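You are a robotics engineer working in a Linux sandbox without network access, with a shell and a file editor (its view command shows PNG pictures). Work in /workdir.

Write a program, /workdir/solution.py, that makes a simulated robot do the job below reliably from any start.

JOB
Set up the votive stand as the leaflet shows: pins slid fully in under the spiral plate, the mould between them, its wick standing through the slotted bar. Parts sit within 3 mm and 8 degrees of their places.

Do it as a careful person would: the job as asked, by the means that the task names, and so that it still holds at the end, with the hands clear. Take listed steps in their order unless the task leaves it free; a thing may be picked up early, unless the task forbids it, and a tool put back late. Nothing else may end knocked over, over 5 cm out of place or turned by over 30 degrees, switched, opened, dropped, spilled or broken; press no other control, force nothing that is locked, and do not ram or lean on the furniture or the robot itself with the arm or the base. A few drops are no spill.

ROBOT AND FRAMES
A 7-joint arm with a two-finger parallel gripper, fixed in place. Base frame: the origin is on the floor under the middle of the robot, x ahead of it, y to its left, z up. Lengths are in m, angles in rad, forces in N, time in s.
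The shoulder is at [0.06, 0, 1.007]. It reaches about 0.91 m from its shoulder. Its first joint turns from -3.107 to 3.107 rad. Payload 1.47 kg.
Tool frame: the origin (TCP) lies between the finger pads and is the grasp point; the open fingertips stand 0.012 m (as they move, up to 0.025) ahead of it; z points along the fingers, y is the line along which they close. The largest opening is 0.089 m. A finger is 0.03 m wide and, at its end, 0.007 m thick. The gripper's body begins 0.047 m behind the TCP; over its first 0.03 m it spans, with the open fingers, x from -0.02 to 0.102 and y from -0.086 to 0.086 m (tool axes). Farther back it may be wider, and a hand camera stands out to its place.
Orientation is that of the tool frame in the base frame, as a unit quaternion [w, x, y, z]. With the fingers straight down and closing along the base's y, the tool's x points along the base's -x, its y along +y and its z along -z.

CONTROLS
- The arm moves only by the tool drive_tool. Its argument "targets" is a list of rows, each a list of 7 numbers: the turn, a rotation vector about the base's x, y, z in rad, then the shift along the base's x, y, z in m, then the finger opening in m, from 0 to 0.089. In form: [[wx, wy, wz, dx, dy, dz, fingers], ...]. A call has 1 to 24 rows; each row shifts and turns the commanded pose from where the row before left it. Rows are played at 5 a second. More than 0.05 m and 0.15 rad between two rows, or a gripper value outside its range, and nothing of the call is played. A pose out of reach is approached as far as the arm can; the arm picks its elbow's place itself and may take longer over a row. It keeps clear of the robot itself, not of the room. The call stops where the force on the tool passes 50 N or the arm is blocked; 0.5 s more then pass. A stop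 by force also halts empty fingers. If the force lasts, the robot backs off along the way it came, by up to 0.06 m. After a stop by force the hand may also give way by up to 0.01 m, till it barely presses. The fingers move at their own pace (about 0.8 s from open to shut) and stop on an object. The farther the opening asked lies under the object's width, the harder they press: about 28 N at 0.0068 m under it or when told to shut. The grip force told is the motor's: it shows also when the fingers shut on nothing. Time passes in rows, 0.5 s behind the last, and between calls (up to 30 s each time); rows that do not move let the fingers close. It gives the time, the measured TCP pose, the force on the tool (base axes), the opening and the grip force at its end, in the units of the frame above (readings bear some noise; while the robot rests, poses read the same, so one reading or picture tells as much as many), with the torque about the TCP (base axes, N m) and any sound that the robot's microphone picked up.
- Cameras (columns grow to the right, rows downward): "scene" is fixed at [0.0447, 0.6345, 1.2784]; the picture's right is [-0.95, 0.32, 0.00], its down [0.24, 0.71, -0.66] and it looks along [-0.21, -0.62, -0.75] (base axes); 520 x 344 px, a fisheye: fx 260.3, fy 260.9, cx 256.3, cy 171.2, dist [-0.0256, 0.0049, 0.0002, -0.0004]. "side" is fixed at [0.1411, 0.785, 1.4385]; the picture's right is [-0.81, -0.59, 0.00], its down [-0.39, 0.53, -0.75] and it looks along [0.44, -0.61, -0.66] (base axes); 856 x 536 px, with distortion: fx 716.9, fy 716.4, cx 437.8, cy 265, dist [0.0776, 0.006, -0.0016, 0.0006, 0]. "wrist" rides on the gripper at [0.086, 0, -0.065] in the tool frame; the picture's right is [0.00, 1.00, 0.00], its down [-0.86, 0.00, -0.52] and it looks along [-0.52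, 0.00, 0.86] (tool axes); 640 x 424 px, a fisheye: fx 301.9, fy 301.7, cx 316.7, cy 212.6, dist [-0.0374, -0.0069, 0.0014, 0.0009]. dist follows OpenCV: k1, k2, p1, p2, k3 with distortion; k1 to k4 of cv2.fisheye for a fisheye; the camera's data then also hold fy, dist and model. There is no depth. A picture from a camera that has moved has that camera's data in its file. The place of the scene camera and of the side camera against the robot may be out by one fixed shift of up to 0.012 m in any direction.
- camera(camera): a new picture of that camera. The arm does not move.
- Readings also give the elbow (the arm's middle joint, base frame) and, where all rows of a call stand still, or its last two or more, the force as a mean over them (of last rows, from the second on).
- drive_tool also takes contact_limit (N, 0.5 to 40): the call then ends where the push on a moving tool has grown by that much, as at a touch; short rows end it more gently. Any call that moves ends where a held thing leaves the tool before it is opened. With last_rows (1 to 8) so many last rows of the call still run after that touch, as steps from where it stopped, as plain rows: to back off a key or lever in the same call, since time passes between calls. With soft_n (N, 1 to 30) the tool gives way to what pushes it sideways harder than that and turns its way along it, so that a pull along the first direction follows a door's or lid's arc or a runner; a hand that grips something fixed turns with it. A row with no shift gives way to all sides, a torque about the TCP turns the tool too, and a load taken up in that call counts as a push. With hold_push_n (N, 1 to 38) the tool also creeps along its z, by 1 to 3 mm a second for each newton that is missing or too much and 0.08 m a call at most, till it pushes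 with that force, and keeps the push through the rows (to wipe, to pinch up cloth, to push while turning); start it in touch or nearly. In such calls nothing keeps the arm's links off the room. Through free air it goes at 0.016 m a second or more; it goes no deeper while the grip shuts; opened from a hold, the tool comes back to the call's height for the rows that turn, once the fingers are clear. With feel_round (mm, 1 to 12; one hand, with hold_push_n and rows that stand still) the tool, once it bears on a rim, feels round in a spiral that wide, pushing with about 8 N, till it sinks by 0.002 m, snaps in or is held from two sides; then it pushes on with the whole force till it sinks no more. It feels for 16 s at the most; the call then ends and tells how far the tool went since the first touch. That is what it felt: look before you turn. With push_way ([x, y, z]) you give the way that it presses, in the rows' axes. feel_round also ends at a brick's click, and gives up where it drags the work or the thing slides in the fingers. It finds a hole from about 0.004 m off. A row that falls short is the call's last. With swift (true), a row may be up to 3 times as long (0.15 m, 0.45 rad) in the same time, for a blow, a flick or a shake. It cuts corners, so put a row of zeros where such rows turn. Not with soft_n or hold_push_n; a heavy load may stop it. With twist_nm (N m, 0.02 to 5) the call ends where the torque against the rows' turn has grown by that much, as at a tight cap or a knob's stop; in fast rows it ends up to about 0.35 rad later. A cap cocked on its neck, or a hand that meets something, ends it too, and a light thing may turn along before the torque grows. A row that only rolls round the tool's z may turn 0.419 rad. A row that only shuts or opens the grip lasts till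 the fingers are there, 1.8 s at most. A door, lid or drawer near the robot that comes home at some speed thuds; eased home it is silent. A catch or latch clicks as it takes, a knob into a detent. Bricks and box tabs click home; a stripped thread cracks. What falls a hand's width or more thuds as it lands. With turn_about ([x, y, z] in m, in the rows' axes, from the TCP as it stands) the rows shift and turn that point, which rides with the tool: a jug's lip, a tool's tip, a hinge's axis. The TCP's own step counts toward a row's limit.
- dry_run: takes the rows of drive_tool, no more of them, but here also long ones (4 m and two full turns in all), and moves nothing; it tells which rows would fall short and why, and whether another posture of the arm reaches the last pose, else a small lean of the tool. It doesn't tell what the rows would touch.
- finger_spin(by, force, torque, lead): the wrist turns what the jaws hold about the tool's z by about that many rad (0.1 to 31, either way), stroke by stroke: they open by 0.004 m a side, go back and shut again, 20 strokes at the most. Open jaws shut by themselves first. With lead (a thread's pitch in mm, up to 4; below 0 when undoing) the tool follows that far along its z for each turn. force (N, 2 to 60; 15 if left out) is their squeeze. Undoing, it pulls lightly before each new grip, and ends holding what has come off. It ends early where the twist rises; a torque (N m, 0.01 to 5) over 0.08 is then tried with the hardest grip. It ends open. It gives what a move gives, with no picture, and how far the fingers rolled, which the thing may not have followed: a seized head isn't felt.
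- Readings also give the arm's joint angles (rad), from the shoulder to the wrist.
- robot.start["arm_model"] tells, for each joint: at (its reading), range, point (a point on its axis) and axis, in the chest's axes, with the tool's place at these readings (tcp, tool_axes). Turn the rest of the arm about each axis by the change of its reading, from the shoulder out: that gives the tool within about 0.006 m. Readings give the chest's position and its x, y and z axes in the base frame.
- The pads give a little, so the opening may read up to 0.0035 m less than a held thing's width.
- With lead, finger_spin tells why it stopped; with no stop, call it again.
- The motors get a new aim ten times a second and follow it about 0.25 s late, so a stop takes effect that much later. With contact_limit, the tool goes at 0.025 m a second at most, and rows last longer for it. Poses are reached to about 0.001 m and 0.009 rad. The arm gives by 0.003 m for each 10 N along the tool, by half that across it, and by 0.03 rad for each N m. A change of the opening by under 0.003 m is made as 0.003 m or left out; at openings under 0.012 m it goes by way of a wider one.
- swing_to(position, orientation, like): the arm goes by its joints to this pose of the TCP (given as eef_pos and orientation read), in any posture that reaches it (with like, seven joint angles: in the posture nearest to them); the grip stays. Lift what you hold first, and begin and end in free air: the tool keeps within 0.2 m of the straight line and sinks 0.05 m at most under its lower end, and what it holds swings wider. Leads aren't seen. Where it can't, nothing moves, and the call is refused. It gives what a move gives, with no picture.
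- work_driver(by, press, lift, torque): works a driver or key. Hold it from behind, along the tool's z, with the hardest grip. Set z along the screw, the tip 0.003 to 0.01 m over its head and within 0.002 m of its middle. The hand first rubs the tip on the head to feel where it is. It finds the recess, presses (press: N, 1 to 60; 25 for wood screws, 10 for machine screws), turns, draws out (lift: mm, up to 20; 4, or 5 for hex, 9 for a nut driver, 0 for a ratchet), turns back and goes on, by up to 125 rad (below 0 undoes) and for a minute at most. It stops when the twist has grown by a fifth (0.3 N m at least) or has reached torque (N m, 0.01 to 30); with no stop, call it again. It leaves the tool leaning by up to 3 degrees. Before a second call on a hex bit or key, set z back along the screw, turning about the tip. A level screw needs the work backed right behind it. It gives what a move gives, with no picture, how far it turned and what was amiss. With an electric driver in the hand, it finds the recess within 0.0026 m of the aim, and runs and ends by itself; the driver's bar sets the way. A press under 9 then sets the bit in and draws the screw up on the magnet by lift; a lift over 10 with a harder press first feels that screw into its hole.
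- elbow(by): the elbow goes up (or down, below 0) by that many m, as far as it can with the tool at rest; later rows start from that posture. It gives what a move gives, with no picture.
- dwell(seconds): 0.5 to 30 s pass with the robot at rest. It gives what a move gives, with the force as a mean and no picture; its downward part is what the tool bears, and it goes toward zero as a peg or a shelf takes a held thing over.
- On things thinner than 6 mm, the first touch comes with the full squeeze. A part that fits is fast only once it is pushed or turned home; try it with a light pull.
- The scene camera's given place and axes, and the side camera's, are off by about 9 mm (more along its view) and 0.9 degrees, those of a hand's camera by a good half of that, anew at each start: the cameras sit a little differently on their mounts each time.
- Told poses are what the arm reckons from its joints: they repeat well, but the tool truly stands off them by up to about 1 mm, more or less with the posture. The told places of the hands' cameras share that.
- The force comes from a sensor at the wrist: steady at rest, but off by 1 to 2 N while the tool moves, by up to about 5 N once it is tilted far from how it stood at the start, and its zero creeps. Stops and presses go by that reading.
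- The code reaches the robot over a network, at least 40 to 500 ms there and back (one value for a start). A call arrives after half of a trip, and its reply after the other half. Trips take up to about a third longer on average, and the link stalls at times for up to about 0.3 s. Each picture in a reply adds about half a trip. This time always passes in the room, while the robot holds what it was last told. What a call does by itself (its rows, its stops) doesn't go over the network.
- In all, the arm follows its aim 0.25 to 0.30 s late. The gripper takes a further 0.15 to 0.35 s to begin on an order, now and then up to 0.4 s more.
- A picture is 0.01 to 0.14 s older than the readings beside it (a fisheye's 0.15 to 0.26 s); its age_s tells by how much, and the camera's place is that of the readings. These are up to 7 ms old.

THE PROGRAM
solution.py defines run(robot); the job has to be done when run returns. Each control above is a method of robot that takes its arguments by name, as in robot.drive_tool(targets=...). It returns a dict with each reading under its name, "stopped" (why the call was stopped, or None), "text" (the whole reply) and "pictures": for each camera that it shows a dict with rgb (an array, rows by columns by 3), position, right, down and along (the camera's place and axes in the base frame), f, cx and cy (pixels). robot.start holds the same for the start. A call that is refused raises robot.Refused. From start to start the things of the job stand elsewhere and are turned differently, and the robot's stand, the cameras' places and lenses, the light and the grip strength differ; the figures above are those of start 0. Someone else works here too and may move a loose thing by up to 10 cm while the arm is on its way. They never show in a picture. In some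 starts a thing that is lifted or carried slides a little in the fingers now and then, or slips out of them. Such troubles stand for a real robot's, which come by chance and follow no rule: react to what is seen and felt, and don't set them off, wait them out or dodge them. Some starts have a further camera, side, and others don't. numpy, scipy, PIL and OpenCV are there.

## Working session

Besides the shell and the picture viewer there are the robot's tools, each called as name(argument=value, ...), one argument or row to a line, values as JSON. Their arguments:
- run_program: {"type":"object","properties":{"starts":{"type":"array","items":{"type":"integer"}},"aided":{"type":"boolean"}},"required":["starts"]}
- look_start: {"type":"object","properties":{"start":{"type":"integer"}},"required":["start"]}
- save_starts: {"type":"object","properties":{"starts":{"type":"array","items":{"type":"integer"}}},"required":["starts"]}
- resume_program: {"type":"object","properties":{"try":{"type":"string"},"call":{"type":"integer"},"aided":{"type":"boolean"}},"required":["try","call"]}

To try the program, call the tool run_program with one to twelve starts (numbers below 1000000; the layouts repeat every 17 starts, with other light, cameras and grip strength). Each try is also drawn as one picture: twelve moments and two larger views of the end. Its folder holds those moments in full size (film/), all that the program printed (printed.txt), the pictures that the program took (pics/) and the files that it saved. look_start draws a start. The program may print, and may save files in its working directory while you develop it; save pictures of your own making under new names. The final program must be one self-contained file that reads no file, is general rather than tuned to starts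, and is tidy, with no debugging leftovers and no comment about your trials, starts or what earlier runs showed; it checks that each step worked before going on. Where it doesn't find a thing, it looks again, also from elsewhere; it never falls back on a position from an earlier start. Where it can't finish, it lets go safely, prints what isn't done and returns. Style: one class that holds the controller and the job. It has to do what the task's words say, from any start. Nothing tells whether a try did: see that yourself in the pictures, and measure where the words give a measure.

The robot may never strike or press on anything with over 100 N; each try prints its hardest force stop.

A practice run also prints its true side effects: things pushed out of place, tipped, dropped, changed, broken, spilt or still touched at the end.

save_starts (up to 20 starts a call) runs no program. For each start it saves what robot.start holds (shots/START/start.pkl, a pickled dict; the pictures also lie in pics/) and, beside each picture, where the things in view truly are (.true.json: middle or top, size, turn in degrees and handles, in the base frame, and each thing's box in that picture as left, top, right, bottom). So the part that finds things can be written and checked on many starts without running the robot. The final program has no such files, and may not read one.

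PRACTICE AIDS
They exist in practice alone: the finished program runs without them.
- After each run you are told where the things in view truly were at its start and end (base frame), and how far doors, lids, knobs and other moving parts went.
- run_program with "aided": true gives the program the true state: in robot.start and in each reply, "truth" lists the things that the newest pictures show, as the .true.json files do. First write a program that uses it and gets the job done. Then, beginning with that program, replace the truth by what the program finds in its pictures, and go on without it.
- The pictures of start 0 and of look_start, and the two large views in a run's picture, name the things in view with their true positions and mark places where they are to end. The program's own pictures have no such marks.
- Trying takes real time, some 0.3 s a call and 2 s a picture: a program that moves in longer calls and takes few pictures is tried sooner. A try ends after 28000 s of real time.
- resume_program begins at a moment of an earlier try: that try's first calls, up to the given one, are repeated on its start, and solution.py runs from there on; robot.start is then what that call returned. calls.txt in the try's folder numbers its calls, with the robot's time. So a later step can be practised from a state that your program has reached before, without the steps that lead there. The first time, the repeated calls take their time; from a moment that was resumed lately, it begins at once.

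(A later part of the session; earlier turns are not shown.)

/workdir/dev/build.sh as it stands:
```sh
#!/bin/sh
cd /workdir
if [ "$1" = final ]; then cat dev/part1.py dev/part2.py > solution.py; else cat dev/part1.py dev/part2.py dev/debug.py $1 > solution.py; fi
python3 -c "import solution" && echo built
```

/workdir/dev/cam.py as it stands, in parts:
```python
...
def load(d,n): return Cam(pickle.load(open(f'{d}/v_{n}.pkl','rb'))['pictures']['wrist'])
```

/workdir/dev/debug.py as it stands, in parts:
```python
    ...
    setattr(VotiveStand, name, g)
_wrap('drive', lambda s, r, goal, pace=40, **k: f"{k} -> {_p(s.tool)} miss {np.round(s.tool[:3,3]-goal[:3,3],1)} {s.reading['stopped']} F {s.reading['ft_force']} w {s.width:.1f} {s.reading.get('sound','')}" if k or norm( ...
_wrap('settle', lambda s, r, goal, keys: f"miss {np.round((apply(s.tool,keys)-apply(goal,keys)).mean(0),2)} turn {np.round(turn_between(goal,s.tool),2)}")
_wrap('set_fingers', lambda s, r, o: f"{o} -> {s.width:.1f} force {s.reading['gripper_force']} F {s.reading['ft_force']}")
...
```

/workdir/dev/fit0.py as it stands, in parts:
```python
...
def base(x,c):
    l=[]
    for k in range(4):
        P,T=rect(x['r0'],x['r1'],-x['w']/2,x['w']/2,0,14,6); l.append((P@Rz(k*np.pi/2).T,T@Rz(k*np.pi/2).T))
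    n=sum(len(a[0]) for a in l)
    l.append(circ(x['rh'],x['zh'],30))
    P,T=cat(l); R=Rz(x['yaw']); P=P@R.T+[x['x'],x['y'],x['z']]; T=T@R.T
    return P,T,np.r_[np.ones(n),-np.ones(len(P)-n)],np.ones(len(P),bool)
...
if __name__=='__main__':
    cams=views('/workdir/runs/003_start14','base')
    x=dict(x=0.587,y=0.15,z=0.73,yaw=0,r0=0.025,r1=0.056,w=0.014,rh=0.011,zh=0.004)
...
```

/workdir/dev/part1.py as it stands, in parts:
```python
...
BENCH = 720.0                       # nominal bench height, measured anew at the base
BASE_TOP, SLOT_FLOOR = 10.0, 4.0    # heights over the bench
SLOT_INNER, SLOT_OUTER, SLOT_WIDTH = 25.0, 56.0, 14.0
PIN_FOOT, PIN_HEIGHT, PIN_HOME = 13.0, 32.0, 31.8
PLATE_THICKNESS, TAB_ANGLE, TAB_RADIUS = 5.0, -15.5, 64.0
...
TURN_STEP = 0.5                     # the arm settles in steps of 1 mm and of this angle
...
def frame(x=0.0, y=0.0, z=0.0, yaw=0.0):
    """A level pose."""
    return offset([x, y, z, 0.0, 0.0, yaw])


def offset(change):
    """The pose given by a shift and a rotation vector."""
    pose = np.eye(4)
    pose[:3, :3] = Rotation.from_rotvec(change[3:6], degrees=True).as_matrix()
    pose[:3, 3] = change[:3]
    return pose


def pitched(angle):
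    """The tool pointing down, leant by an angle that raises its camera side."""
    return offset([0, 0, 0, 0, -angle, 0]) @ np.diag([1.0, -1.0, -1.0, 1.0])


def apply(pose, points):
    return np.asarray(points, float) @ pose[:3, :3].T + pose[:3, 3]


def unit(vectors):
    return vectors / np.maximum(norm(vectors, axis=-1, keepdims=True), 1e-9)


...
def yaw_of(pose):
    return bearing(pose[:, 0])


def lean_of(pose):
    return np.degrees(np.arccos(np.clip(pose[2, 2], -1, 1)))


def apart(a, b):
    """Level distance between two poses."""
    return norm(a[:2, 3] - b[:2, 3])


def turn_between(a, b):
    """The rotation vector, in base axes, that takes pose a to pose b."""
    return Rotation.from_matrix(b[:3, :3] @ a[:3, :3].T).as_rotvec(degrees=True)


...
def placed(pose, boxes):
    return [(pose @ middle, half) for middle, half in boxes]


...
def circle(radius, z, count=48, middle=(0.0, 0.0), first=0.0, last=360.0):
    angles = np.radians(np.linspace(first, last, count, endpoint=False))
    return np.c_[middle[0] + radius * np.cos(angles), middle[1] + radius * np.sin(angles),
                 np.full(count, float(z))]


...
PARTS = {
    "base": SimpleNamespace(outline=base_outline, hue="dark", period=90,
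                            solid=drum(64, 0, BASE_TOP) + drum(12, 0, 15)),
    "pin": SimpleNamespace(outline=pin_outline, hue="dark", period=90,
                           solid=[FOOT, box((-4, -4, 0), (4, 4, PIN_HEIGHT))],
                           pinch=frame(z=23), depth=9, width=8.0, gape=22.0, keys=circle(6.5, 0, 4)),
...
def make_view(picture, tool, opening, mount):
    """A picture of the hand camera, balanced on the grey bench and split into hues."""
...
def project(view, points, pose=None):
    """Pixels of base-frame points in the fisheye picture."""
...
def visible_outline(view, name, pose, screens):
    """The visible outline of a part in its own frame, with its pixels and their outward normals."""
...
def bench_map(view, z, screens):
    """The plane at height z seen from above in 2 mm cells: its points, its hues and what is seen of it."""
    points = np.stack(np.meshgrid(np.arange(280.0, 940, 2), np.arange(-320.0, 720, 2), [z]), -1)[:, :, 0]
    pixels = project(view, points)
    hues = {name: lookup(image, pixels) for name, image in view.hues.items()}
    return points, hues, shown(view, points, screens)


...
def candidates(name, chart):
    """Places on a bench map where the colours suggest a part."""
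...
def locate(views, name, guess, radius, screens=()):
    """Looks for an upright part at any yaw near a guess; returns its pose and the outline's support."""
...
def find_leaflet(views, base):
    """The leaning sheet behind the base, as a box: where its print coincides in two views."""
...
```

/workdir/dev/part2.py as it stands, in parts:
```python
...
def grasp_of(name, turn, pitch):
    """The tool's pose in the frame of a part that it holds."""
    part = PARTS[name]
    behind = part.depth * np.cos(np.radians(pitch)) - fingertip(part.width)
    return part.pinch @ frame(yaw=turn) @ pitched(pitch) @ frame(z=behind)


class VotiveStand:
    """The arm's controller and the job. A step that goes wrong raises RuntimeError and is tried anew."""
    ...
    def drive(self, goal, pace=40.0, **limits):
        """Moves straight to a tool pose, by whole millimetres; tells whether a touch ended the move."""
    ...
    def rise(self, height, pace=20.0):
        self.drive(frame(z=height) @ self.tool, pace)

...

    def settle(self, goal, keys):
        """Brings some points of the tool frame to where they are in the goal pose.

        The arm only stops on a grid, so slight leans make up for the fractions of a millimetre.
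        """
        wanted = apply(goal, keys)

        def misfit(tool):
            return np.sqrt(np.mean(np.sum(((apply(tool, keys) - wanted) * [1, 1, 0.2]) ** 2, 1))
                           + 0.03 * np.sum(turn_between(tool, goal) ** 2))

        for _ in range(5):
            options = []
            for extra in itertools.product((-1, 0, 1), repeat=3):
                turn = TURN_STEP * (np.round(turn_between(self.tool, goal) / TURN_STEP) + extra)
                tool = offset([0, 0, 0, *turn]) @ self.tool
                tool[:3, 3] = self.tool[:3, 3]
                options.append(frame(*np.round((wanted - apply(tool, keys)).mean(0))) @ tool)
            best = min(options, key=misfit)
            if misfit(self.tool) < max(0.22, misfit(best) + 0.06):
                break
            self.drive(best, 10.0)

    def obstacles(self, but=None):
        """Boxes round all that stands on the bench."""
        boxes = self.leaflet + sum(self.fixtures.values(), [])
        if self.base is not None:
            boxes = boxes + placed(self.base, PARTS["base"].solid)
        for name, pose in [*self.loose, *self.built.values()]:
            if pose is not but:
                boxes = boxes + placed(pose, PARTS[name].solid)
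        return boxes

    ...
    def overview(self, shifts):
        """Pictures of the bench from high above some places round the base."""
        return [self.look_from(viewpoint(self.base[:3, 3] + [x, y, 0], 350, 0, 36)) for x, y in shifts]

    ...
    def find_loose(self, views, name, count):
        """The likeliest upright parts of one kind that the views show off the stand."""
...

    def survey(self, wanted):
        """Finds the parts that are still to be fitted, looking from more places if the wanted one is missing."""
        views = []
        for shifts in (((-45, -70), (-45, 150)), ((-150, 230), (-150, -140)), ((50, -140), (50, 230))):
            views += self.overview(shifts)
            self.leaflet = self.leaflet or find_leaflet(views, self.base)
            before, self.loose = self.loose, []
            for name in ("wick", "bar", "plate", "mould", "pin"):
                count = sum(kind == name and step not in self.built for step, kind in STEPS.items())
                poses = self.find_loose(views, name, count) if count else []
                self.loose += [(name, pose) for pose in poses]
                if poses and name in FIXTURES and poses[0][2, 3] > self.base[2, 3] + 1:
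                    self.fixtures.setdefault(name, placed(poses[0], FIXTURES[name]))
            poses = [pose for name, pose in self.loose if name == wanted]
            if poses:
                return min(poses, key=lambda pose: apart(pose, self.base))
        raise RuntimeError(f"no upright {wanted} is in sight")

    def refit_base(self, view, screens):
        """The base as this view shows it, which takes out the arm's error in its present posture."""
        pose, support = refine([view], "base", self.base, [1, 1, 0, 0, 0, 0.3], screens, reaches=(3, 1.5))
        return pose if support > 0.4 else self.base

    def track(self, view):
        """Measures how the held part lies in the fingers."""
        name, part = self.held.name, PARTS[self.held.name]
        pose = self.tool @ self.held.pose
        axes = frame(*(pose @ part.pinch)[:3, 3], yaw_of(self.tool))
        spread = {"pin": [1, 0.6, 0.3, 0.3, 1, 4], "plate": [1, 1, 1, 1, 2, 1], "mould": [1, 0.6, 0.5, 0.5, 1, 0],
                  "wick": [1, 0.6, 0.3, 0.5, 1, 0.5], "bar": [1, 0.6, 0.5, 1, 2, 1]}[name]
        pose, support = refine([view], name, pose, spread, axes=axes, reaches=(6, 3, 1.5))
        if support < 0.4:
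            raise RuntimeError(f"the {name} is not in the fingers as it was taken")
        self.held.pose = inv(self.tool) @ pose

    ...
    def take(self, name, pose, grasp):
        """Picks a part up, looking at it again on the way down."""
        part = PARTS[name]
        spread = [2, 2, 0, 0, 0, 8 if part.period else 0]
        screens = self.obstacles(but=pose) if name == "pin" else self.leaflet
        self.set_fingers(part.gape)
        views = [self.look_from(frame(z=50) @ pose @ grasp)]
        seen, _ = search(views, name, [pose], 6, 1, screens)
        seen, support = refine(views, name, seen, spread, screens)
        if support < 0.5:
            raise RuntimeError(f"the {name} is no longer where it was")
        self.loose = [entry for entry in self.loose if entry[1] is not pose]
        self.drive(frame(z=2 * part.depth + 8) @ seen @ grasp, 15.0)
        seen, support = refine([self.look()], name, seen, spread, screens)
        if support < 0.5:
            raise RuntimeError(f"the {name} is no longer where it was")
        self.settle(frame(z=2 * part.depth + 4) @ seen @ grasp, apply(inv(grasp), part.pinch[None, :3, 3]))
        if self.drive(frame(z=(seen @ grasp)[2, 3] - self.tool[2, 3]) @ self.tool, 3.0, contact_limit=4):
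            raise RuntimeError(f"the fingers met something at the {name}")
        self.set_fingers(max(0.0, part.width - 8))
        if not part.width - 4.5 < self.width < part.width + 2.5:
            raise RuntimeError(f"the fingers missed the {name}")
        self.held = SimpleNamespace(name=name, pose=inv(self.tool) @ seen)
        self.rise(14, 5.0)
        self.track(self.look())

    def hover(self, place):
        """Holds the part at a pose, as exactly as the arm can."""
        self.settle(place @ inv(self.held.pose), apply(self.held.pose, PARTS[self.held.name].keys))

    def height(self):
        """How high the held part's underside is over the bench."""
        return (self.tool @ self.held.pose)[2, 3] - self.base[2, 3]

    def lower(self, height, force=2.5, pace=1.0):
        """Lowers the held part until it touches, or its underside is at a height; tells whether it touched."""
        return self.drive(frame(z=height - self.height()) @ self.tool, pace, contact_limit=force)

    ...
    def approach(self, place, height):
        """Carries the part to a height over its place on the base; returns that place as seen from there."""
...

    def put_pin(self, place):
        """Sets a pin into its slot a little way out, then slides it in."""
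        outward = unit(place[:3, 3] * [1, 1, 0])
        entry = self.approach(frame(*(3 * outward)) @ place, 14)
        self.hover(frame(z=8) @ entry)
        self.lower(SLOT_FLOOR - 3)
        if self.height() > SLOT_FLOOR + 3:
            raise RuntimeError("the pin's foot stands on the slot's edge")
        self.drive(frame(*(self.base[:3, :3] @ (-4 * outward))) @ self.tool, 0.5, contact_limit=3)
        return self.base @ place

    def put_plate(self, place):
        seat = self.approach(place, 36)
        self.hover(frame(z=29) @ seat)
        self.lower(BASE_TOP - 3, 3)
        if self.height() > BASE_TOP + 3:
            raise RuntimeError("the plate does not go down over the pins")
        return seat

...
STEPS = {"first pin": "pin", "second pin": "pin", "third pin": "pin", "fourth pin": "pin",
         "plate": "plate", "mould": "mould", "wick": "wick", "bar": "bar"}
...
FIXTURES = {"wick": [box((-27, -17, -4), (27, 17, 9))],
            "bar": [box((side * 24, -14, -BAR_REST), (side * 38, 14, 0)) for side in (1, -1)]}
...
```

```bash
cd /workdir; cat runs/007_start14*/printed.txt | sed 's/  */ /g' | cut -c1-150
```

```text
swing [560. 200. 860.] [ 45. -20. -0.] -> [-0.3 -0.1 -0.6] [ 44.88 -20.23 0.12] [-0.216, 0.241, 0.572, 2.246, 0.072, 0.375, -0.524]
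go [560. 200. 860.] [ 45.15 -20. 0. ] -> [-0.2 -0.1 -0.3] [-0.2 -0.1 -0.3] [ 4.490e+01 -2.019e+01 1.000e-02] [-157.15 -64.93 -27.98]
go [560. 200. 860.] [ 45.3 -20. 0. ] -> [-0.1 -0.1 -0.3] [-0.2 -0.1 -0.3] [ 4.541e+01 -2.024e+01 2.000e-02] [-156.74 -65.6 -27.97]
go [560. 200. 860.] [ 45.45 -20. 0. ] -> [-0.1 -0.1 -0.3] [-0.2 -0.1 -0.3] [ 4.541e+01 -2.024e+01 2.000e-02] [-156.74 -65.6 -27.97]
go [560. 200. 860.] [ 45.6 -20. 0. ] -> [-0.2 -0.1 -0.3] [-0.2 -0.1 -0.3] [ 4.541e+01 -2.024e+01 2.000e-02] [-156.74 -65.6 -27.97]
go [560. 200. 860.] [ 45.75 -20. 0. ] -> [-0.1 -0.1 -0.3] [-0.2 -0.1 -0.3] [ 4.541e+01 -2.024e+01 2.000e-02] [-156.74 -65.6 -27.97]
go [560. 200. 860.] [ 45.9 -20. -0. ] -> [-0.1 -0.1 -0.3] [-0.1 -0.1 -0.3] [ 4.590e+01 -2.012e+01 -2.000e-02] [-156.5 -66.26 -27.78]
go [560. 200. 860.] [ 46.05 -20. 0. ] -> [-0.1 -0.1 -0.3] [-0.1 -0.1 -0.3] [ 4.590e+01 -2.012e+01 -2.000e-02] [-156.5 -66.26 -27.78]
go [560. 200. 860.] [ 46.2 -20. -0. ] -> [-0.1 -0.1 -0.3] [-0.1 -0.1 -0.3] [ 4.590e+01 -2.012e+01 -2.000e-02] [-156.5 -66.26 -27.78]
go [560. 200. 860.] [ 45. -20. -0.] -> [-0.2 0. -0.3] [-0.2 -0.1 -0.3] [ 4.490e+01 -2.019e+01 1.000e-02] [-157.15 -64.93 -27.98]
go [560. 200. 860.] [ 45. -19.85 0. ] -> [-0.2 -0.1 -0.3] [-0.2 0. -0.3] [ 4.490e+01 -2.019e+01 1.000e-02] [-157.15 -64.93 -27.98]
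go [560. 200. 860.] [ 45. -19.7 -0. ] -> [ 0. 0. -0.2] [-0.1 0. -0.3] [ 44.84 -19.46 0.07] [-157.53 -65.02 -26.98]
go [560. 200. 860.] [ 45. -19.55 0. ] -> [-0.1 0. -0.3] [-0.1 0.1 -0.3] [ 44.84 -19.46 0.07] [-157.53 -65.02 -26.98]
go [560. 200. 860.] [ 45. -19.4 0. ] -> [-0.1 0. -0.3] [-0.1 0.1 -0.3] [ 44.84 -19.46 0.07] [-157.53 -65.02 -26.98]
go [560. 200. 860.] [ 45. -19.25 0. ] -> [-0.1 0.1 -0.3] [-0.1 0. -0.3] [ 44.84 -19.46 0.07] [-157.53 -65.02 -26.98]
go [560. 200. 860.] [ 45. -19.1 0. ] -> [-0.1 0. -0.4] [ 0. 0.1 -0.2] [ 44.91 -18.83 0.06] [-157.84 -65.25 -26.13]
go [560. 200. 860.] [ 45. -18.95 0. ] -> [ 0. 0.2 -0.2] [ 0. 0.2 -0.2] [ 44.91 -18.83 0.06] [-157.84 -65.25 -26.13]
go [560. 200. 860.] [ 45. -18.8 0. ] -> [ 0. 0.2 -0.2] [ 0. 0.2 -0.2] [ 44.91 -18.83 0.06] [-157.84 -65.25 -26.13]
go [560. 200. 860.] [ 45. -20. -0.] -> [0.1 0.3 0.1] [0.2 0.3 0. ] [ 4.490e+01 -1.994e+01 -1.000e-02] [-157.3 -64.99 -27.66]
go [560. 200. 860.] [ 45. -20. 0.15] -> [0.2 0.3 0. ] [0.2 0.3 0. ] [ 4.490e+01 -1.994e+01 -1.000e-02] [-157.3 -64.99 -27.66]
go [560. 200. 860.] [ 45. -20. 0.3] -> [0.2 0.3 0. ] [0.2 0.3 0. ] [ 4.490e+01 -1.994e+01 -1.000e-02] [-157.3 -64.99 -27.66]
go [560. 200. 860.] [ 45. -20. 0.45] -> [0.2 0.3 0. ] [0.2 0.3 0. ] [ 4.490e+01 -1.994e+01 -1.000e-02] [-157.3 -64.99 -27.66]
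go [560. 200. 860.] [ 45. -20. 0.6] -> [0.3 0.2 0. ] [0.2 0.2 0. ] [ 44.76 -19.88 0.79] [-156.74 -64.76 -27.04]
go [560. 200. 860.] [ 45. -20. 0.75] -> [0.3 0.2 0. ] [0.3 0.2 0. ] [ 44.76 -19.88 0.79] [-156.74 -64.76 -27.04]
go [560. 200. 860.] [ 45. -20. 0.9] -> [0.3 0.1 0. ] [0.3 0.1 0. ] [ 45.12 -19.93 0.84] [-156.43 -65.22 -27.02]
go [560. 200. 860.] [ 45. -20. 1.05] -> [0.3 0.1 0. ] [0.3 0.1 0. ] [ 45.12 -19.93 0.84] [-156.43 -65.22 -27.02]
go [560. 200. 860.] [ 45. -20. 1.2] -> [-0.1 1. 0.1] [0. 0. 0.] [ 45.07 -19.91 1.1 ] [-156.25 -65.15 -26.82]
go [560. 200. 860.] [ 45. -20. -0.] -> [-0.2 0.1 0. ] [-0.1 0.2 0. ] [ 44.97 -19.91 0.24] [-157.06 -65.07 -27.44]
swing [560. 200. 860.] [90. 0. 0.] -> [ 0.2 -0.2 0.3] [90. 0. 0.] [-0.358, 0.489, 0.831, 1.895, -0.44, 0.951, -0.894]
go [560. 200. 860.] [90.15 0. 0. ] -> [ 0.2 -0.2 0.2] [ 0.2 -0.2 0.2] [89.84 0.16 -0. ] [127.38 127.02 -0.18]
go [560. 200. 860.] [90.3 0. 0. ] -> [ 0.2 -0.2 0.2] [ 0.2 -0.2 0.2] [90.4 0.16 0. ] [126.75 127.65 -0.18]
go [560. 200. 860.] [90.45 0. 0. ] -> [ 0.2 -0.2 0.2] [ 0.2 -0.2 0.2] [90.4 0.16 0. ] [126.75 127.65 -0.18]
go [560. 200. 860.] [90.6 0. 0. ] -> [ 0.2 -0.2 0.2] [ 0.2 -0.2 0.2] [90.4 0.16 0. ] [126.75 127.65 -0.18]
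go [560. 200. 860.] [90.75 0. 0. ] -> [ 0.2 -0.2 0.2] [ 0.2 -0.2 0.2] [90.4 0.16 0. ] [126.75 127.65 -0.18]
go [560. 200. 860.] [90.9 0. 0. ] -> [ 0.2 -0.2 0.2] [ 0.2 -0.2 0.2] [90.89 0.16 0. ] [126.21 128.18 -0.18]
go [560. 200. 860.] [91.05 0. 0. ] -> [ 0.2 -0.2 0.2] [ 0.2 -0.2 0.2] [90.89 0.16 0. ] [126.21 128.18 -0.18]
go [560. 200. 860.] [91.2 0. 0. ] -> [ 0.2 -0.2 0.2] [ 0.2 -0.2 0.2] [90.89 0.16 0. ] [126.21 128.18 -0.18]
go [560. 200. 860.] [90. 0. 0.] -> [ 0.2 -0.2 0.2] [ 0.2 -0.2 0.2] [89.84 0.16 -0. ] [127.38 127.02 -0.18]
go [560. 200. 860.] [90. 0.15 0. ] -> [ 0.2 -0.2 0.2] [ 0.2 -0.2 0.2] [89.84 0.16 -0. ] [127.38 127.02 -0.18]
go [560. 200. 860.] [90. 0.3 0. ] -> [ 0.2 -0.2 0.2] [ 0.2 -0.2 0.2] [89.84 0.16 -0. ] [127.38 127.02 -0.18]
go [560. 200. 860.] [90. 0.45 0. ] -> [ 0.2 -0.2 0.2] [ 0.2 -0.2 0.2] [89.84 0.16 -0. ] [127.38 127.02 -0.18]
go [560. 200. 860.] [90. 0.6 0. ] -> [ 0.3 -0.1 0.2] [ 0.2 -0.2 0.2] [89.92 0.65 -0. ] [127.04 126.86 -0.72]
go [560. 200. 860.] [90. 0.75 0. ] -> [ 0.2 -0.1 0.2] [ 0.2 -0.2 0.2] [89.92 0.65 -0. ] [127.04 126.86 -0.72]
go [560. 200. 860.] [90. 0.9 0. ] -> [ 0.2 -0.1 0.2] [ 0.2 -0.1 0.2] [89.92 0.65 -0. ] [127.04 126.86 -0.72]
go [560. 200. 860.] [90. 1.05 0. ] -> [0.2 0. 0.2] [ 0.2 -0.1 0.2] [89.92 1.13 -0. ] [126.8 126.62 -1.25]
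go [560. 200. 860.] [90. 1.2 0. ] -> [0.2 0. 0.2] [0.2 0. 0.2] [89.92 1.13 -0. ] [126.8 126.62 -1.25]
go [560. 200. 860.] [90. 0. 0.] -> [ 0.2 -0.4 0.3] [ 0.3 -0.3 0.3] [89.92 0.16 -0. ] [127.29 127.11 -0.18]
go [560. 200. 860.] [90. 0. 0.15] -> [ 0.2 -0.3 0.3] [ 0.2 -0.3 0.3] [89.92 0.16 -0. ] [127.29 127.11 -0.18]
go [560. 200. 860.] [90. 0. 0.3] -> [ 0.5 -0.4 0.2] [ 0.4 -0.3 0.3] [89.92 0.16 0.49] [-127.21 -127.03 0.72]
go [560. 200. 860.] [90. 0. 0.45] -> [ 0.3 -0.3 0.3] [ 0.3 -0.3 0.3] [89.92 0.16 0.49] [-127.21 -127.03 0.72]
go [560. 200. 860.] [90. 0. 0.6] -> [ 0.3 -0.3 0.3] [ 0.3 -0.3 0.3] [89.92 0.16 0.49] [-127.21 -127.03 0.72]
go [560. 200. 860.] [90. 0. 0.75] -> [ 0.3 -0.3 0.3] [ 0.3 -0.3 0.3] [89.92 0.16 0.49] [-127.21 -127.03 0.72]
go [560. 200. 860.] [90. 0. 0.9] -> [ 0.2 -0.2 0.1] [ 0.2 -0.2 0. ] [8.984e+01 8.000e-02 1.050e+00] [-126.97 -126.61 1.26]
go [560. 200. 860.] [90. 0. 1.05] -> [ 0.2 -0.2 0. ] [ 0.2 -0.2 0. ] [8.984e+01 8.000e-02 1.050e+00] [-126.97 -126.61 1.26]
go [560. 200. 860.] [90. 0. 1.2] -> [ 0.2 -0.2 0. ] [ 0.2 -0.2 0. ] [8.984e+01 8.000e-02 1.050e+00] [-126.97 -126.61 1.26]
go [560. 200. 860.] [90. 0. 0.] -> [ 0. -0.4 0.1] [ 0. -0.2 0. ] [89.84 0.16 -0. ] [127.38 127.02 -0.18]
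go [561. 200. 860.] [90. -0.5 -0.5] -> [-0.5 -0.2 -0.1] [-0.4 -0.3 0.1] [89.84 -0.32 -0.49] [127.38 127.02 0.9 ]
go [561. 200. 857.] [90. -0.5 -0.5] -> [-0.3 -0.4 -0.5] [-0.2 -0.4 -0.2] [89.84 -0.32 -0.49] [127.38 127.02 0.9 ]
go [559. 199. 860.] [89.5 -0.5 0.5] -> [-0.1 0.6 -0.1] [-0.1 0.6 -0.3] [89.35 -0.4 0.57] [-127.51 -126.07 0.18]
go [559. 199. 857.] [89.5 -0.5 0.5] -> [ 0. -0.4 -0.3] [ 0. -0.4 -0.2] [89.35 -0.4 0.57] [-127.51 -126.07 0.18]
go [560. 201. 860.] [90. 0. 0.5] -> [0. 0.2 0.1] [0.1 0.1 0. ] [90.08 0.16 0.49] [-127.03 -127.21 0.72]
go [560. 201. 857.] [90. 0. 0.5] -> [ 0.1 0.3 -0.5] [ 0.2 0.3 -0.2] [90.08 0.16 0.49] [-127.03 -127.21 0.72]
go [561. 200. 860.] [90. 0. 0.5] -> [ 0.3 0. -0.2] [ 0.2 0.1 -0.3] [90.08 0.16 0.49] [-127.03 -127.21 0.72]
go [561. 200. 857.] [90. 0. 0.5] -> [0.2 0.1 0.5] [0.3 0. 0.6] [90.08 0.16 0.49] [-127.03 -127.21 0.72]
go [559. 201. 860.] [90.5 -0.5 -0. ] -> [ 0.2 -0.2 -0.6] [ 0.2 0. -0.6] [90.65 -0.32 -0. ] [-126.4 -127.83 -0.36]
go [559. 201. 857.] [90.5 -0.5 -0. ] -> [0.4 0. 0.4] [0.5 0. 0.7] [90.65 -0.32 -0. ] [-126.4 -127.83 -0.36]
go [561. 200. 860.] [89.5 0.5 0.5] -> [-0.6 -0.1 -0.2] [-0.4 0.2 0.1] [89.68 0.57 0.4 ] [127.56 126.84 -1.08]
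go [561. 200. 857.] [89.5 0.5 0.5] -> [-0.4 0.3 -0.8] [-0.3 0.3 -0.5] [89.68 0.57 0.4 ] [127.56 126.84 -1.08]
go [561. 199. 860.] [89.5 0.5 -0.5] -> [-0.2 -0.3 0.3] [-0.2 -0.3 0.3] [89.67 0.57 -0.41] [127.15 126.43 -0.18]
go [561. 199. 857.] [89.5 0.5 -0.5] -> [ 0. -0.5 -0.3] [ 0.1 -0.5 -0.1] [89.59 0.57 -0.41] [127.24 126.34 -0.18]
go [560. 199. 860.] [89.5 0. 0. ] -> [ 0.1 -0.4 0.1] [ 0.2 -0.2 0. ] [8.968e+01 8.000e-02 8.000e-02] [127.64 126.92 -0.18]
go [560. 199. 857.] [89.5 0. 0. ] -> [ 0. -0.3 -0.2] [ 0.1 -0.4 0.1] [8.968e+01 8.000e-02 8.000e-02] [127.64 126.92 -0.18]
go [560. 199. 860.] [89.5 -0.5 -0.5] -> [-0.1 -0.6 0.2] [ 0. -0.5 0.3] [89.68 -0.41 -0.4 ] [127.64 126.92 0.9 ]
go [560. 199. 857.] [89.5 -0.5 -0.5] -> [ 0.1 -0.2 0. ] [ 0.2 -0.2 0.1] [89.68 -0.41 -0.4 ] [127.64 126.92 0.9 ]
go [561. 200. 860.] [90. -0.5 0. ] -> [ 0.4 -0.3 0.6] [ 0.2 -0.4 0.3] [ 9.016e+01 -4.100e-01 8.000e-02] [-126.86 -127.22 -0.36]
go [561. 200. 857.] [90. -0.5 0. ] -> [ 0.3 -0.3 0.3] [ 0.4 -0.3 0.3] [ 9.016e+01 -4.100e-01 8.000e-02] [-126.86 -127.22 -0.36]
go [561. 200. 860.] [90. 0.5 0.5] -> [ 0.3 -0.2 -0.1] [0.2 0.2 0.1] [90.17 0.57 0.73] [-127.01 -127.37 1.44]
go [561. 200. 857.] [90. 0.5 0.5] -> [ 0.2 0.1 -0.3] [ 0.3 0.2 -0.1] [90.17 0.57 0.73] [-127.01 -127.37 1.44]
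go [561. 200. 860.] [90.5 0.5 0. ] -> [0.5 0.2 0. ] [ 0.4 0.3 -0.3] [90.65 0.57 0.25] [126.39 127.83 -0.9 ]
go [561. 200. 857.] [90.5 0.5 0. ] -> [ 0.5 0.2 -0.7] [ 0.6 0.3 -0.4] [9.065e+01 5.700e-01 8.000e-02] [126.31 127.75 -0.72]
go [561. 201. 860.] [90.5 0. 0.5] -> [-0.3 0.3 -0.1] [-0.1 0.3 0.1] [ 9.065e+01 -9.000e-02 7.300e-01] [-126.15 -127.59 0.72]
go [561. 201. 857.] [90.5 0. 0.5] -> [ 0. 0.1 -0.2] [0.1 0.1 0. ] [ 9.065e+01 -9.000e-02 7.300e-01] [-126.15 -127.59 0.72]
go [559. 200. 860.] [90.5 0.5 0. ] -> [-0.3 -0.5 0.1] [-0.3 -0.3 0. ] [90.65 0.4 0.25] [126.48 127.91 -0.72]
go [559. 200. 857.] [90.5 0.5 0. ] -> [-0.1 -0.2 -0.2] [ 0. -0.2 0. ] [90.65 0.4 0.25] [126.48 127.91 -0.72]
```

```bash
cd /workdir; cat > dev/show.py <<'E'
"""python3 dev/show.py rundir out cols size n[:u:v:half] ..."""
import sys,pickle,cv2,numpy as np
d,out,cols,size=sys.argv[1],sys.argv[2],int(sys.argv[3]),int(sys.argv[4]); ims=[]
for a in sys.argv[5:]:
    a=a.split(':'); dd=d
    if '/' in a[0]: dd,a[0]=a[0].rsplit('/',1); dd='/workdir/runs/'+dd
    im=pickle.load(open(f'{dd}/v{int(a[0]):03d}.pkl','rb'))['picture']['rgb']
    if len(a)>1:
        u,v,h=map(int,a[1:]); im=cv2.getRectSubPix(np.ascontiguousarray(im),(2*h,2*h*2//3),(u,v))
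    im=cv2.resize(im,(size,size*2//3),interpolation=cv2.INTER_CUBIC)[:,:,::-1].copy()
    cv2.putText(im,a[0],(4,16),0,.6,(0,255,255),2); ims.append(im)
while len(ims)%cols: ims.append(ims[0]*0)
cv2.imwrite(out,np.vstack([np.hstack(ims[i:i+cols]) for i in range(0,len(ims),cols)]))
E
python3 dev/show.py runs/006_start14 /tmp/m.png 3 510 11:317:290:130 12:317:290:130 13:317:290:180 14:317:290:150 15:317:290:180 23:317:290:180 24 25 16
```

```text
(no output)
```

View /tmp/m.png

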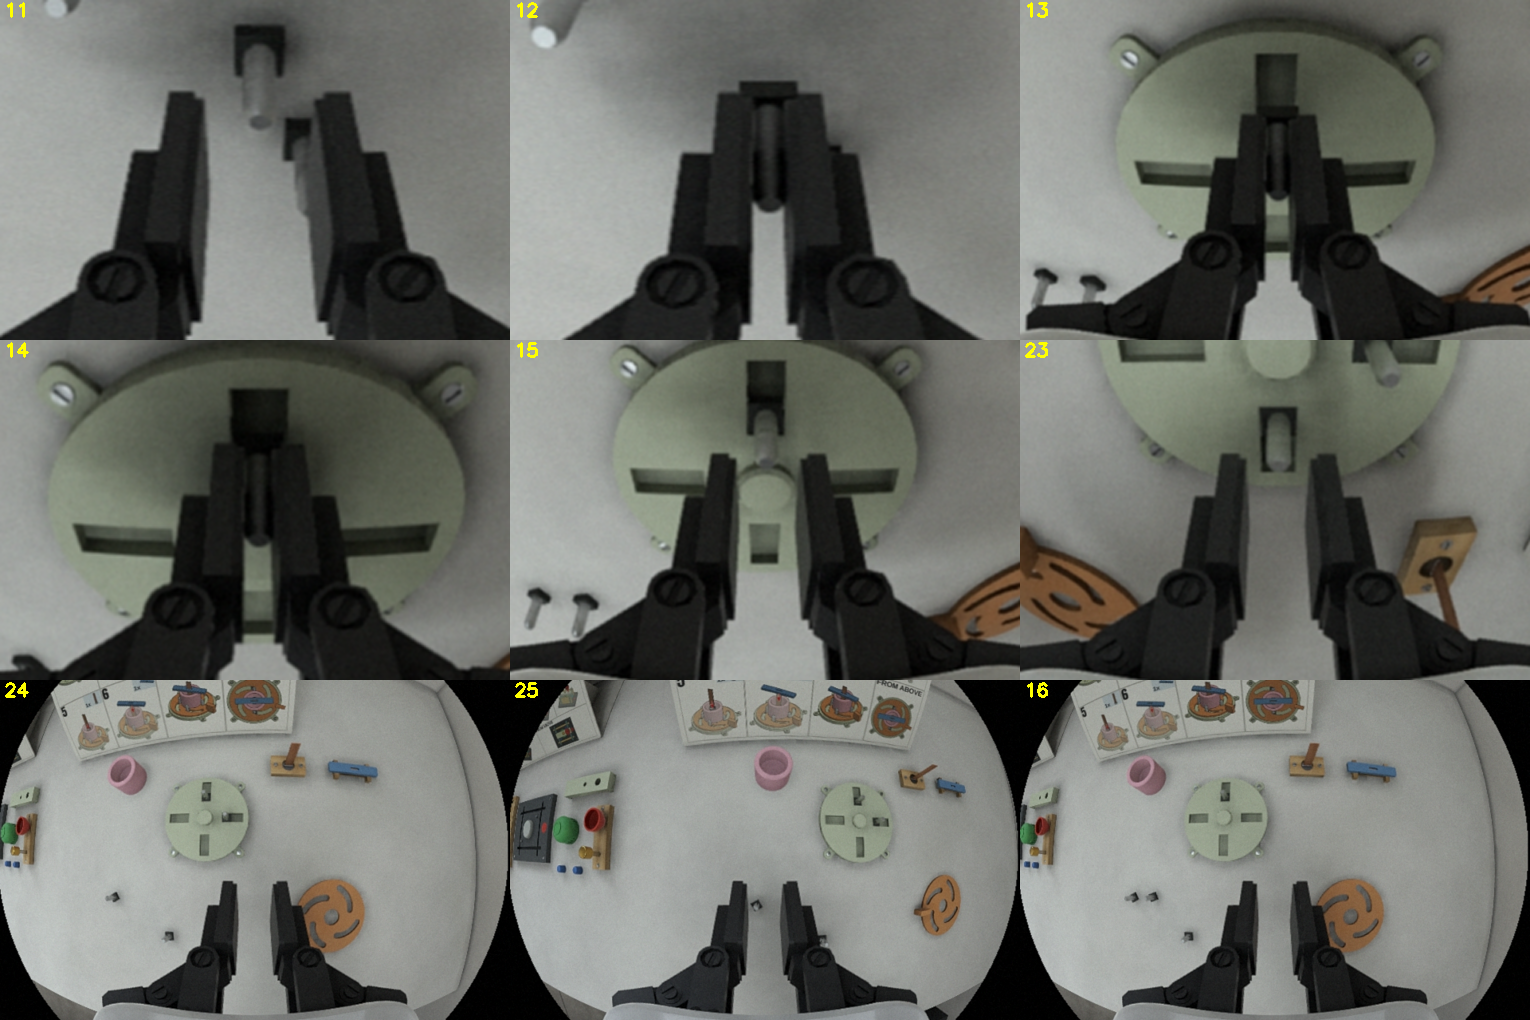

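```bash
cd /workdir; cat > dev/off.py <<'E'
"""offline helpers: load saved dev views"""
import sys,pickle,types,numpy as np,cv2
_src=open('/workdir/dev/part1.py').read()+open('/workdir/dev/part2.py').read()
exec(_src,globals())
def D(run,n): 
    import glob
    d=glob.glob(f'/workdir/runs/{run:03d}_*')[0]; return pickle.load(open(f'{d}/v{n:03d}.pkl','rb'))
def V(run,n,mount=None):
    d=D(run,n); v=make_view(d['picture'],d['tool'],d['width'],d['mount'] if mount is None else mount); v.d=d; v.rgb=d['picture']['rgb']; return v
def J(run,n):
    d=D(run,n); j=VotiveStand.__new__(VotiveStand)
    for k in ('tool','width','mount','base','built','loose','leaflet','fixtures'): setattr(j,k,d[k])
    j.held=d['held'] and SimpleNamespace(name=d['held'][0],pose=d['held'][1]); j.opening=d['width']; return j
def P(pose): return f"({pose[0,3]:.2f},{pose[1,3]:.2f},{pose[2,3]:.2f} yaw {yaw_of(pose):.1f} lean {lean_of(pose):.1f})"
def draw(view,items,half=60,size=480,centre=None,screens=(),hue=None):
    c=project(view,items[0][1][:3,3][None])[0] if centre is None else np.array(centre,float)
    src=view.rgb if hue is None else np.dstack([np.clip(128+250*view.hues[hue],0,255).astype(np.uint8)]*3)
    k=size/(2*half); M=np.array([[k,0,size/2-k*c[0]],[0,k,size/2-k*c[1]]])
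    im=cv2.warpAffine(np.ascontiguousarray(src[:,:,::-1]),M,(size,size),flags=cv2.INTER_CUBIC)
    for i,(name,pose) in enumerate(items):
        _,px,n=visible_outline(view,name,pose,screens)
        for p in px: cv2.circle(im,tuple(np.round(M@[*p,1]).astype(int).tolist()),1,[(0,255,0),(0,0,255),(255,0,255)][i%3],-1)
    return im
def sheet(ims,cols,out='/tmp/m.png'):
    ims=list(ims)
    while len(ims)%cols: ims.append(ims[0]*0)
    cv2.imwrite(out,np.vstack([np.hstack(ims[i:i+cols]) for i in range(0,len(ims),cols)]))
E
cat > /tmp/t.py <<'E'
import sys; sys.path.insert(0,'/workdir/dev')
from off import *
vs=[V(6,24),V(6,25)]; j=J(6,25); ims=[]
for v in vs:
    for g in candidates('pin',bench_map(v,723.7,j.leaflet)):
        if apart(g,frame(406,209))<20:
            p,q=locate(vs,'pin',frame(z=718.7)@g,6,j.leaflet); print(P(g),P(p),q,[locate([w],'pin',frame(z=718.7)@g,6,j.leaflet)[1] for w in vs])
            ims+=[draw(w,[('pin',p)],25,400) for w in vs]
sheet(ims,4)
E
python3 /tmp/t.py
```

```text
Traceback (most recent call last):
  File "/tmp/t.py", line 9, in <module>
    sheet(ims,4)
    ~~~~~^^^^^^^
  File "/workdir/dev/off.py", line 27, in sheet
    cv2.imwrite(out,np.vstack([np.hstack(ims[i:i+cols]) for i in range(0,len(ims),cols)]))
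                    ~~~~~~~~~^^^^^^^^^^^^^^^^^^^^^^^^^^^^^^^^^^^^^^^^^^^^^^^^^^^^^^^^^^^^
ValueError: need at least one array to concatenate
```

View /tmp/m.png

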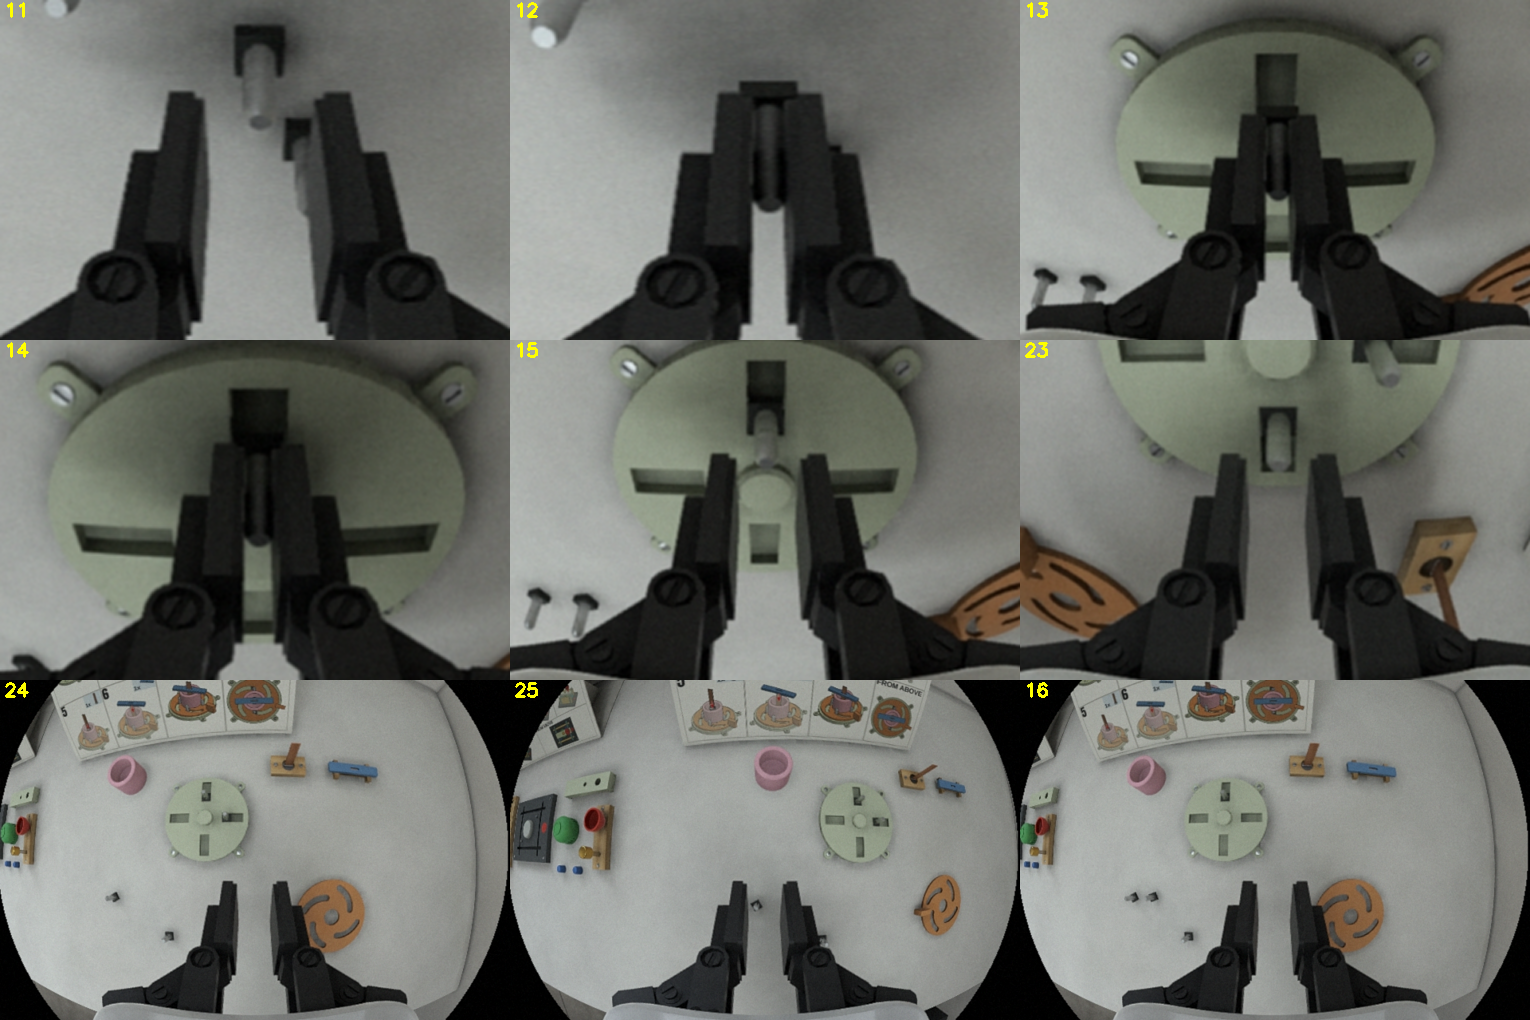

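```bash
cd /workdir; cat > /tmp/t.py <<'E'
import sys; sys.path.insert(0,'/workdir/dev')
from off import *
vs=[V(6,24),V(6,25),V(6,8),V(6,9)]; j=J(6,25); ims=[]
for v in vs:
    points,hues,seen=bench_map(v,723.7,j.leaflet)
    light=np.maximum(-hues['dark'],.15)
    around = cv2.medianBlur(np.clip(light * 128, 0, 255).astype(np.uint8), 25) / 128
    a=(light < 0.62 * around); b=(np.abs(hues["orange"]) < 0.08) & (hues["green"] < 0.05)
    im=np.dstack([np.clip(light*128,0,255)]*3).astype(np.uint8); im[~seen,0]=200; im[a&seen]=(0,255,255); im[a&b&seen]=(0,0,255)
    ims.append(cv2.resize(im[100:400,20:280],None,fx=1.5,fy=1.5,interpolation=0))
    print([P(g) for g in candidates('pin',(points,hues,seen))])
sheet(ims,4)
E
python3 /tmp/t.py
```

```text
['(665.00,-88.00,0.00 yaw 90.0 lean 0.0)', '(670.74,25.18,0.00 yaw 81.9 lean 0.0)', '(588.00,117.00,0.00 yaw 90.0 lean 0.0)', '(461.00,306.00,0.00 yaw 90.0 lean 0.0)', '(792.00,644.00,0.00 yaw 45.0 lean 0.0)']
['(664.00,-112.00,0.00 yaw 90.0 lean 0.0)', '(675.00,-47.00,0.00 yaw 180.0 lean 0.0)', '(462.00,309.00,0.00 yaw 90.0 lean 0.0)', '(808.54,654.69,0.00 yaw 33.7 lean 0.0)']
['(664.00,-87.00,0.00 yaw 90.0 lean 0.0)', '(671.00,24.00,0.00 yaw 90.0 lean 0.0)', '(438.00,225.00,0.00 yaw 90.0 lean 0.0)', '(465.00,270.00,0.00 yaw 90.0 lean 0.0)', '(461.00,310.00,0.00 yaw 90.0 lean 0.0)', '(794.40,645.80,0.00 yaw 49.4 lean 0.0)']
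['(666.00,-101.00,0.00 yaw 90.0 lean 0.0)', '(675.00,-48.00,0.00 yaw 180.0 lean 0.0)', '(464.00,273.00,0.00 yaw 180.0 lean 0.0)', '(462.00,309.00,0.00 yaw 90.0 lean 0.0)', '(809.95,652.84,0.00 yaw 35.3 lean 0.0)']
```

View /tmp/m.png

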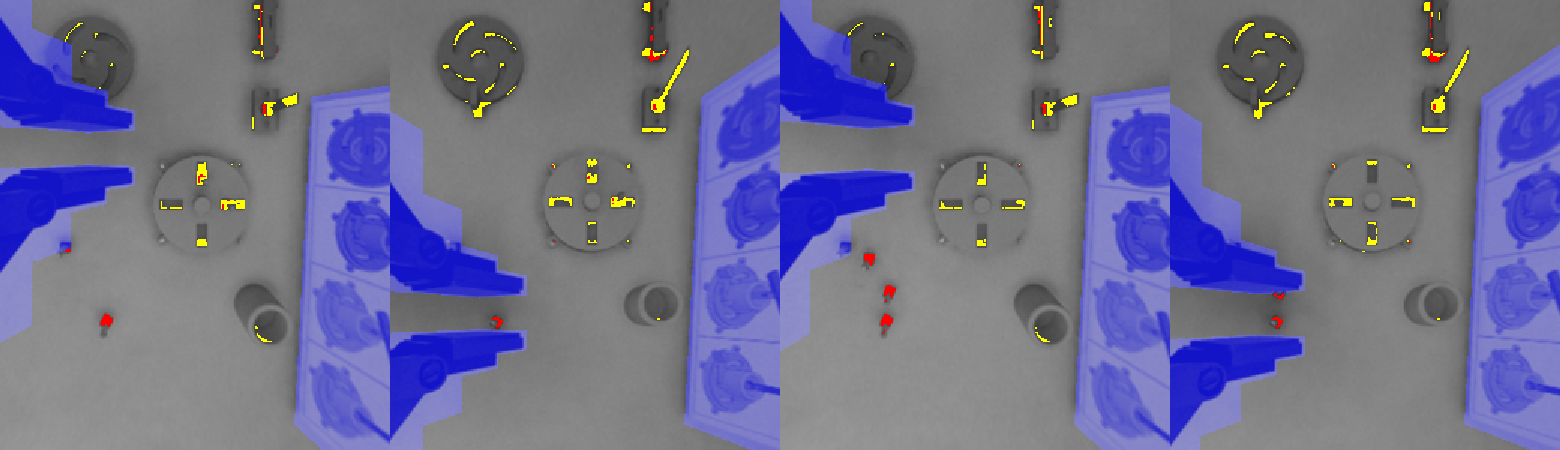

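```bash
cd /workdir; python3 - <<'E'
s=open('dev/part1.py').read()
s=s.replace("BASE_TOP, SLOT_FLOOR = 10.0, 4.0","BASE_TOP, SLOT_FLOOR = 10.0, 3.0").replace("13.0, 32.0, 31.8","13.0, 32.0, 31.5")
open('dev/part1.py','w').write(s)
s=open('dev/part2.py').read()
s=s.replace('''    return part.pinch @ frame(yaw=turn) @ pitched(pitch) @ frame(z=behind)''','''    aside = pitch / 3 - 7 if name == "pin" else 0       # brings a pin's foot into the camera's view
    return part.pinch @ frame(yaw=turn) @ pitched(pitch) @ frame(aside, 0, behind)''')
old=s[s.index("    def settle("):s.index("    def obstacles(")]
s=s.replace(old,'''    def settle(self, goal, keys, slack=(1.0, 1.0, 5.0)):
        """Brings some points of the tool frame to where they are in the goal pose.

        The arm only stops on a grid, so slight leans make up for the fractions of a millimetre.
        slack tells how much less an error counts along the hand's heading, across it and in height.
        """
        wanted, axes = apply(goal, keys), frame(yaw=yaw_of(goal))[:3, :3]

        def misfit(tool):
            return np.sqrt(np.mean(np.sum(((apply(tool, keys) - wanted) @ axes / slack) ** 2, 1))
                           + 0.02 * np.sum(turn_between(tool, goal) ** 2))

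        for attempt in range(12):
            options = []
            for extra in itertools.product((-1, 0, 1), repeat=3):
                turn = TURN_STEP * (np.round(turn_between(self.tool, goal) / TURN_STEP) + extra)
                tool = offset([0, 0, 0, *turn]) @ self.tool
                tool[:3, 3] = self.tool[:3, 3]
                options.append(frame(*np.round((wanted - apply(tool, keys)).mean(0))) @ tool)
            best = min(options, key=misfit)
            if misfit(self.tool) < max(0.25, misfit(best) + 0.05) + 0.02 * attempt:
                break
            self.drive(best, 10.0)

''')
old=s[s.index("    def survey("):s.index("    def refit_base(")]
s=s.replace(old,'''    def survey(self, wanted):
        """Finds the parts that are still to be fitted, looking from more places while one is missing."""
        views, missing = [], [name for step, name in STEPS.items() if step not in self.built]
        for shifts in (((-70, -70), (-70, 150)), ((-160, 240), (-160, -160)), ((40, -160), (40, 240))):
            views += self.overview(shifts)
            self.leaflet = self.leaflet or find_leaflet(views, self.base)
            self.loose = []
            for name in dict.fromkeys(reversed(missing)):
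                poses = self.find_loose(views, name, missing.count(name))
                self.loose += [(name, pose) for pose in poses]
                if poses and name in FIXTURES and poses[0][2, 3] > self.base[2, 3] + 1:
                    self.fixtures.setdefault(name, placed(poses[0], FIXTURES[name]))
            if len(self.loose) == len(missing):
                break
        poses = [pose for name, pose in self.loose if name == wanted]
        if not poses:
            raise RuntimeError(f"no upright {wanted} is in sight")
        return min(poses, key=lambda pose: apart(pose, self.base))

''')
old=s[s.index("    def hover("):s.index("    def height(")]
s=s.replace(old,'''    def hover(self, place, along=1.0):
        """Holds the part at a pose, as exactly as the arm can."""
        keys = apply(self.held.pose, PARTS[self.held.name].keys)
        self.settle(place @ inv(self.held.pose), keys, (along, 1.0, 5.0))

''')
old=s[s.index("    def put_pin("):s.index("    def put_plate(")]
s=s.replace(old,'''    def put_pin(self, place):
        """Sets a pin into its slot a little way out, then slides it in to the slot's end."""
        seat = self.approach(place, 14)
        outward = unit((seat - self.base)[:3, 3] * [1, 1, 0])
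        across = np.cross([0, 0, 1], outward)
        for aside in (0, 0.6, -0.6, 1.2, -1.2):
            self.hover(frame(*(4 * outward + aside * across + [0, 0, 9])) @ seat, 3.0)
            if self.lower(SLOT_FLOOR - 4) and self.height() < BASE_TOP - 1.5:
                if self.drive(frame(*(-8 * outward)) @ self.tool, 0.5, contact_limit=3):
                    return seat
            self.rise(BASE_TOP + 3 - self.height(), 5.0)
        raise RuntimeError("the pin does not go into its slot")

''')
s=s.replace('''apply(inv(grasp), part.pinch[None, :3, 3]))''','''apply(inv(grasp), part.pinch[None, :3, 3]), (3, 1.5, 5))''')
s=s.replace('''        if support < 0.4:
            raise RuntimeError(f"the {name} is not in the fingers as it was taken")
''','''        if support < 0.4 and name != "pin":
            raise RuntimeError(f"the {name} is not in the fingers as it was taken")
''')
open('dev/part2.py','w').write(s)
s=open('dev/debug.py').read()
s=s.replace("lambda s, r, goal, keys:","lambda s, r, goal, keys, *a:").replace("{s.reading['stopped']} F","{(s.reading['stopped'] or '')[:50]} F")
open('dev/debug.py','w').write(s)
E
dev/build.sh
```

```text
built
```

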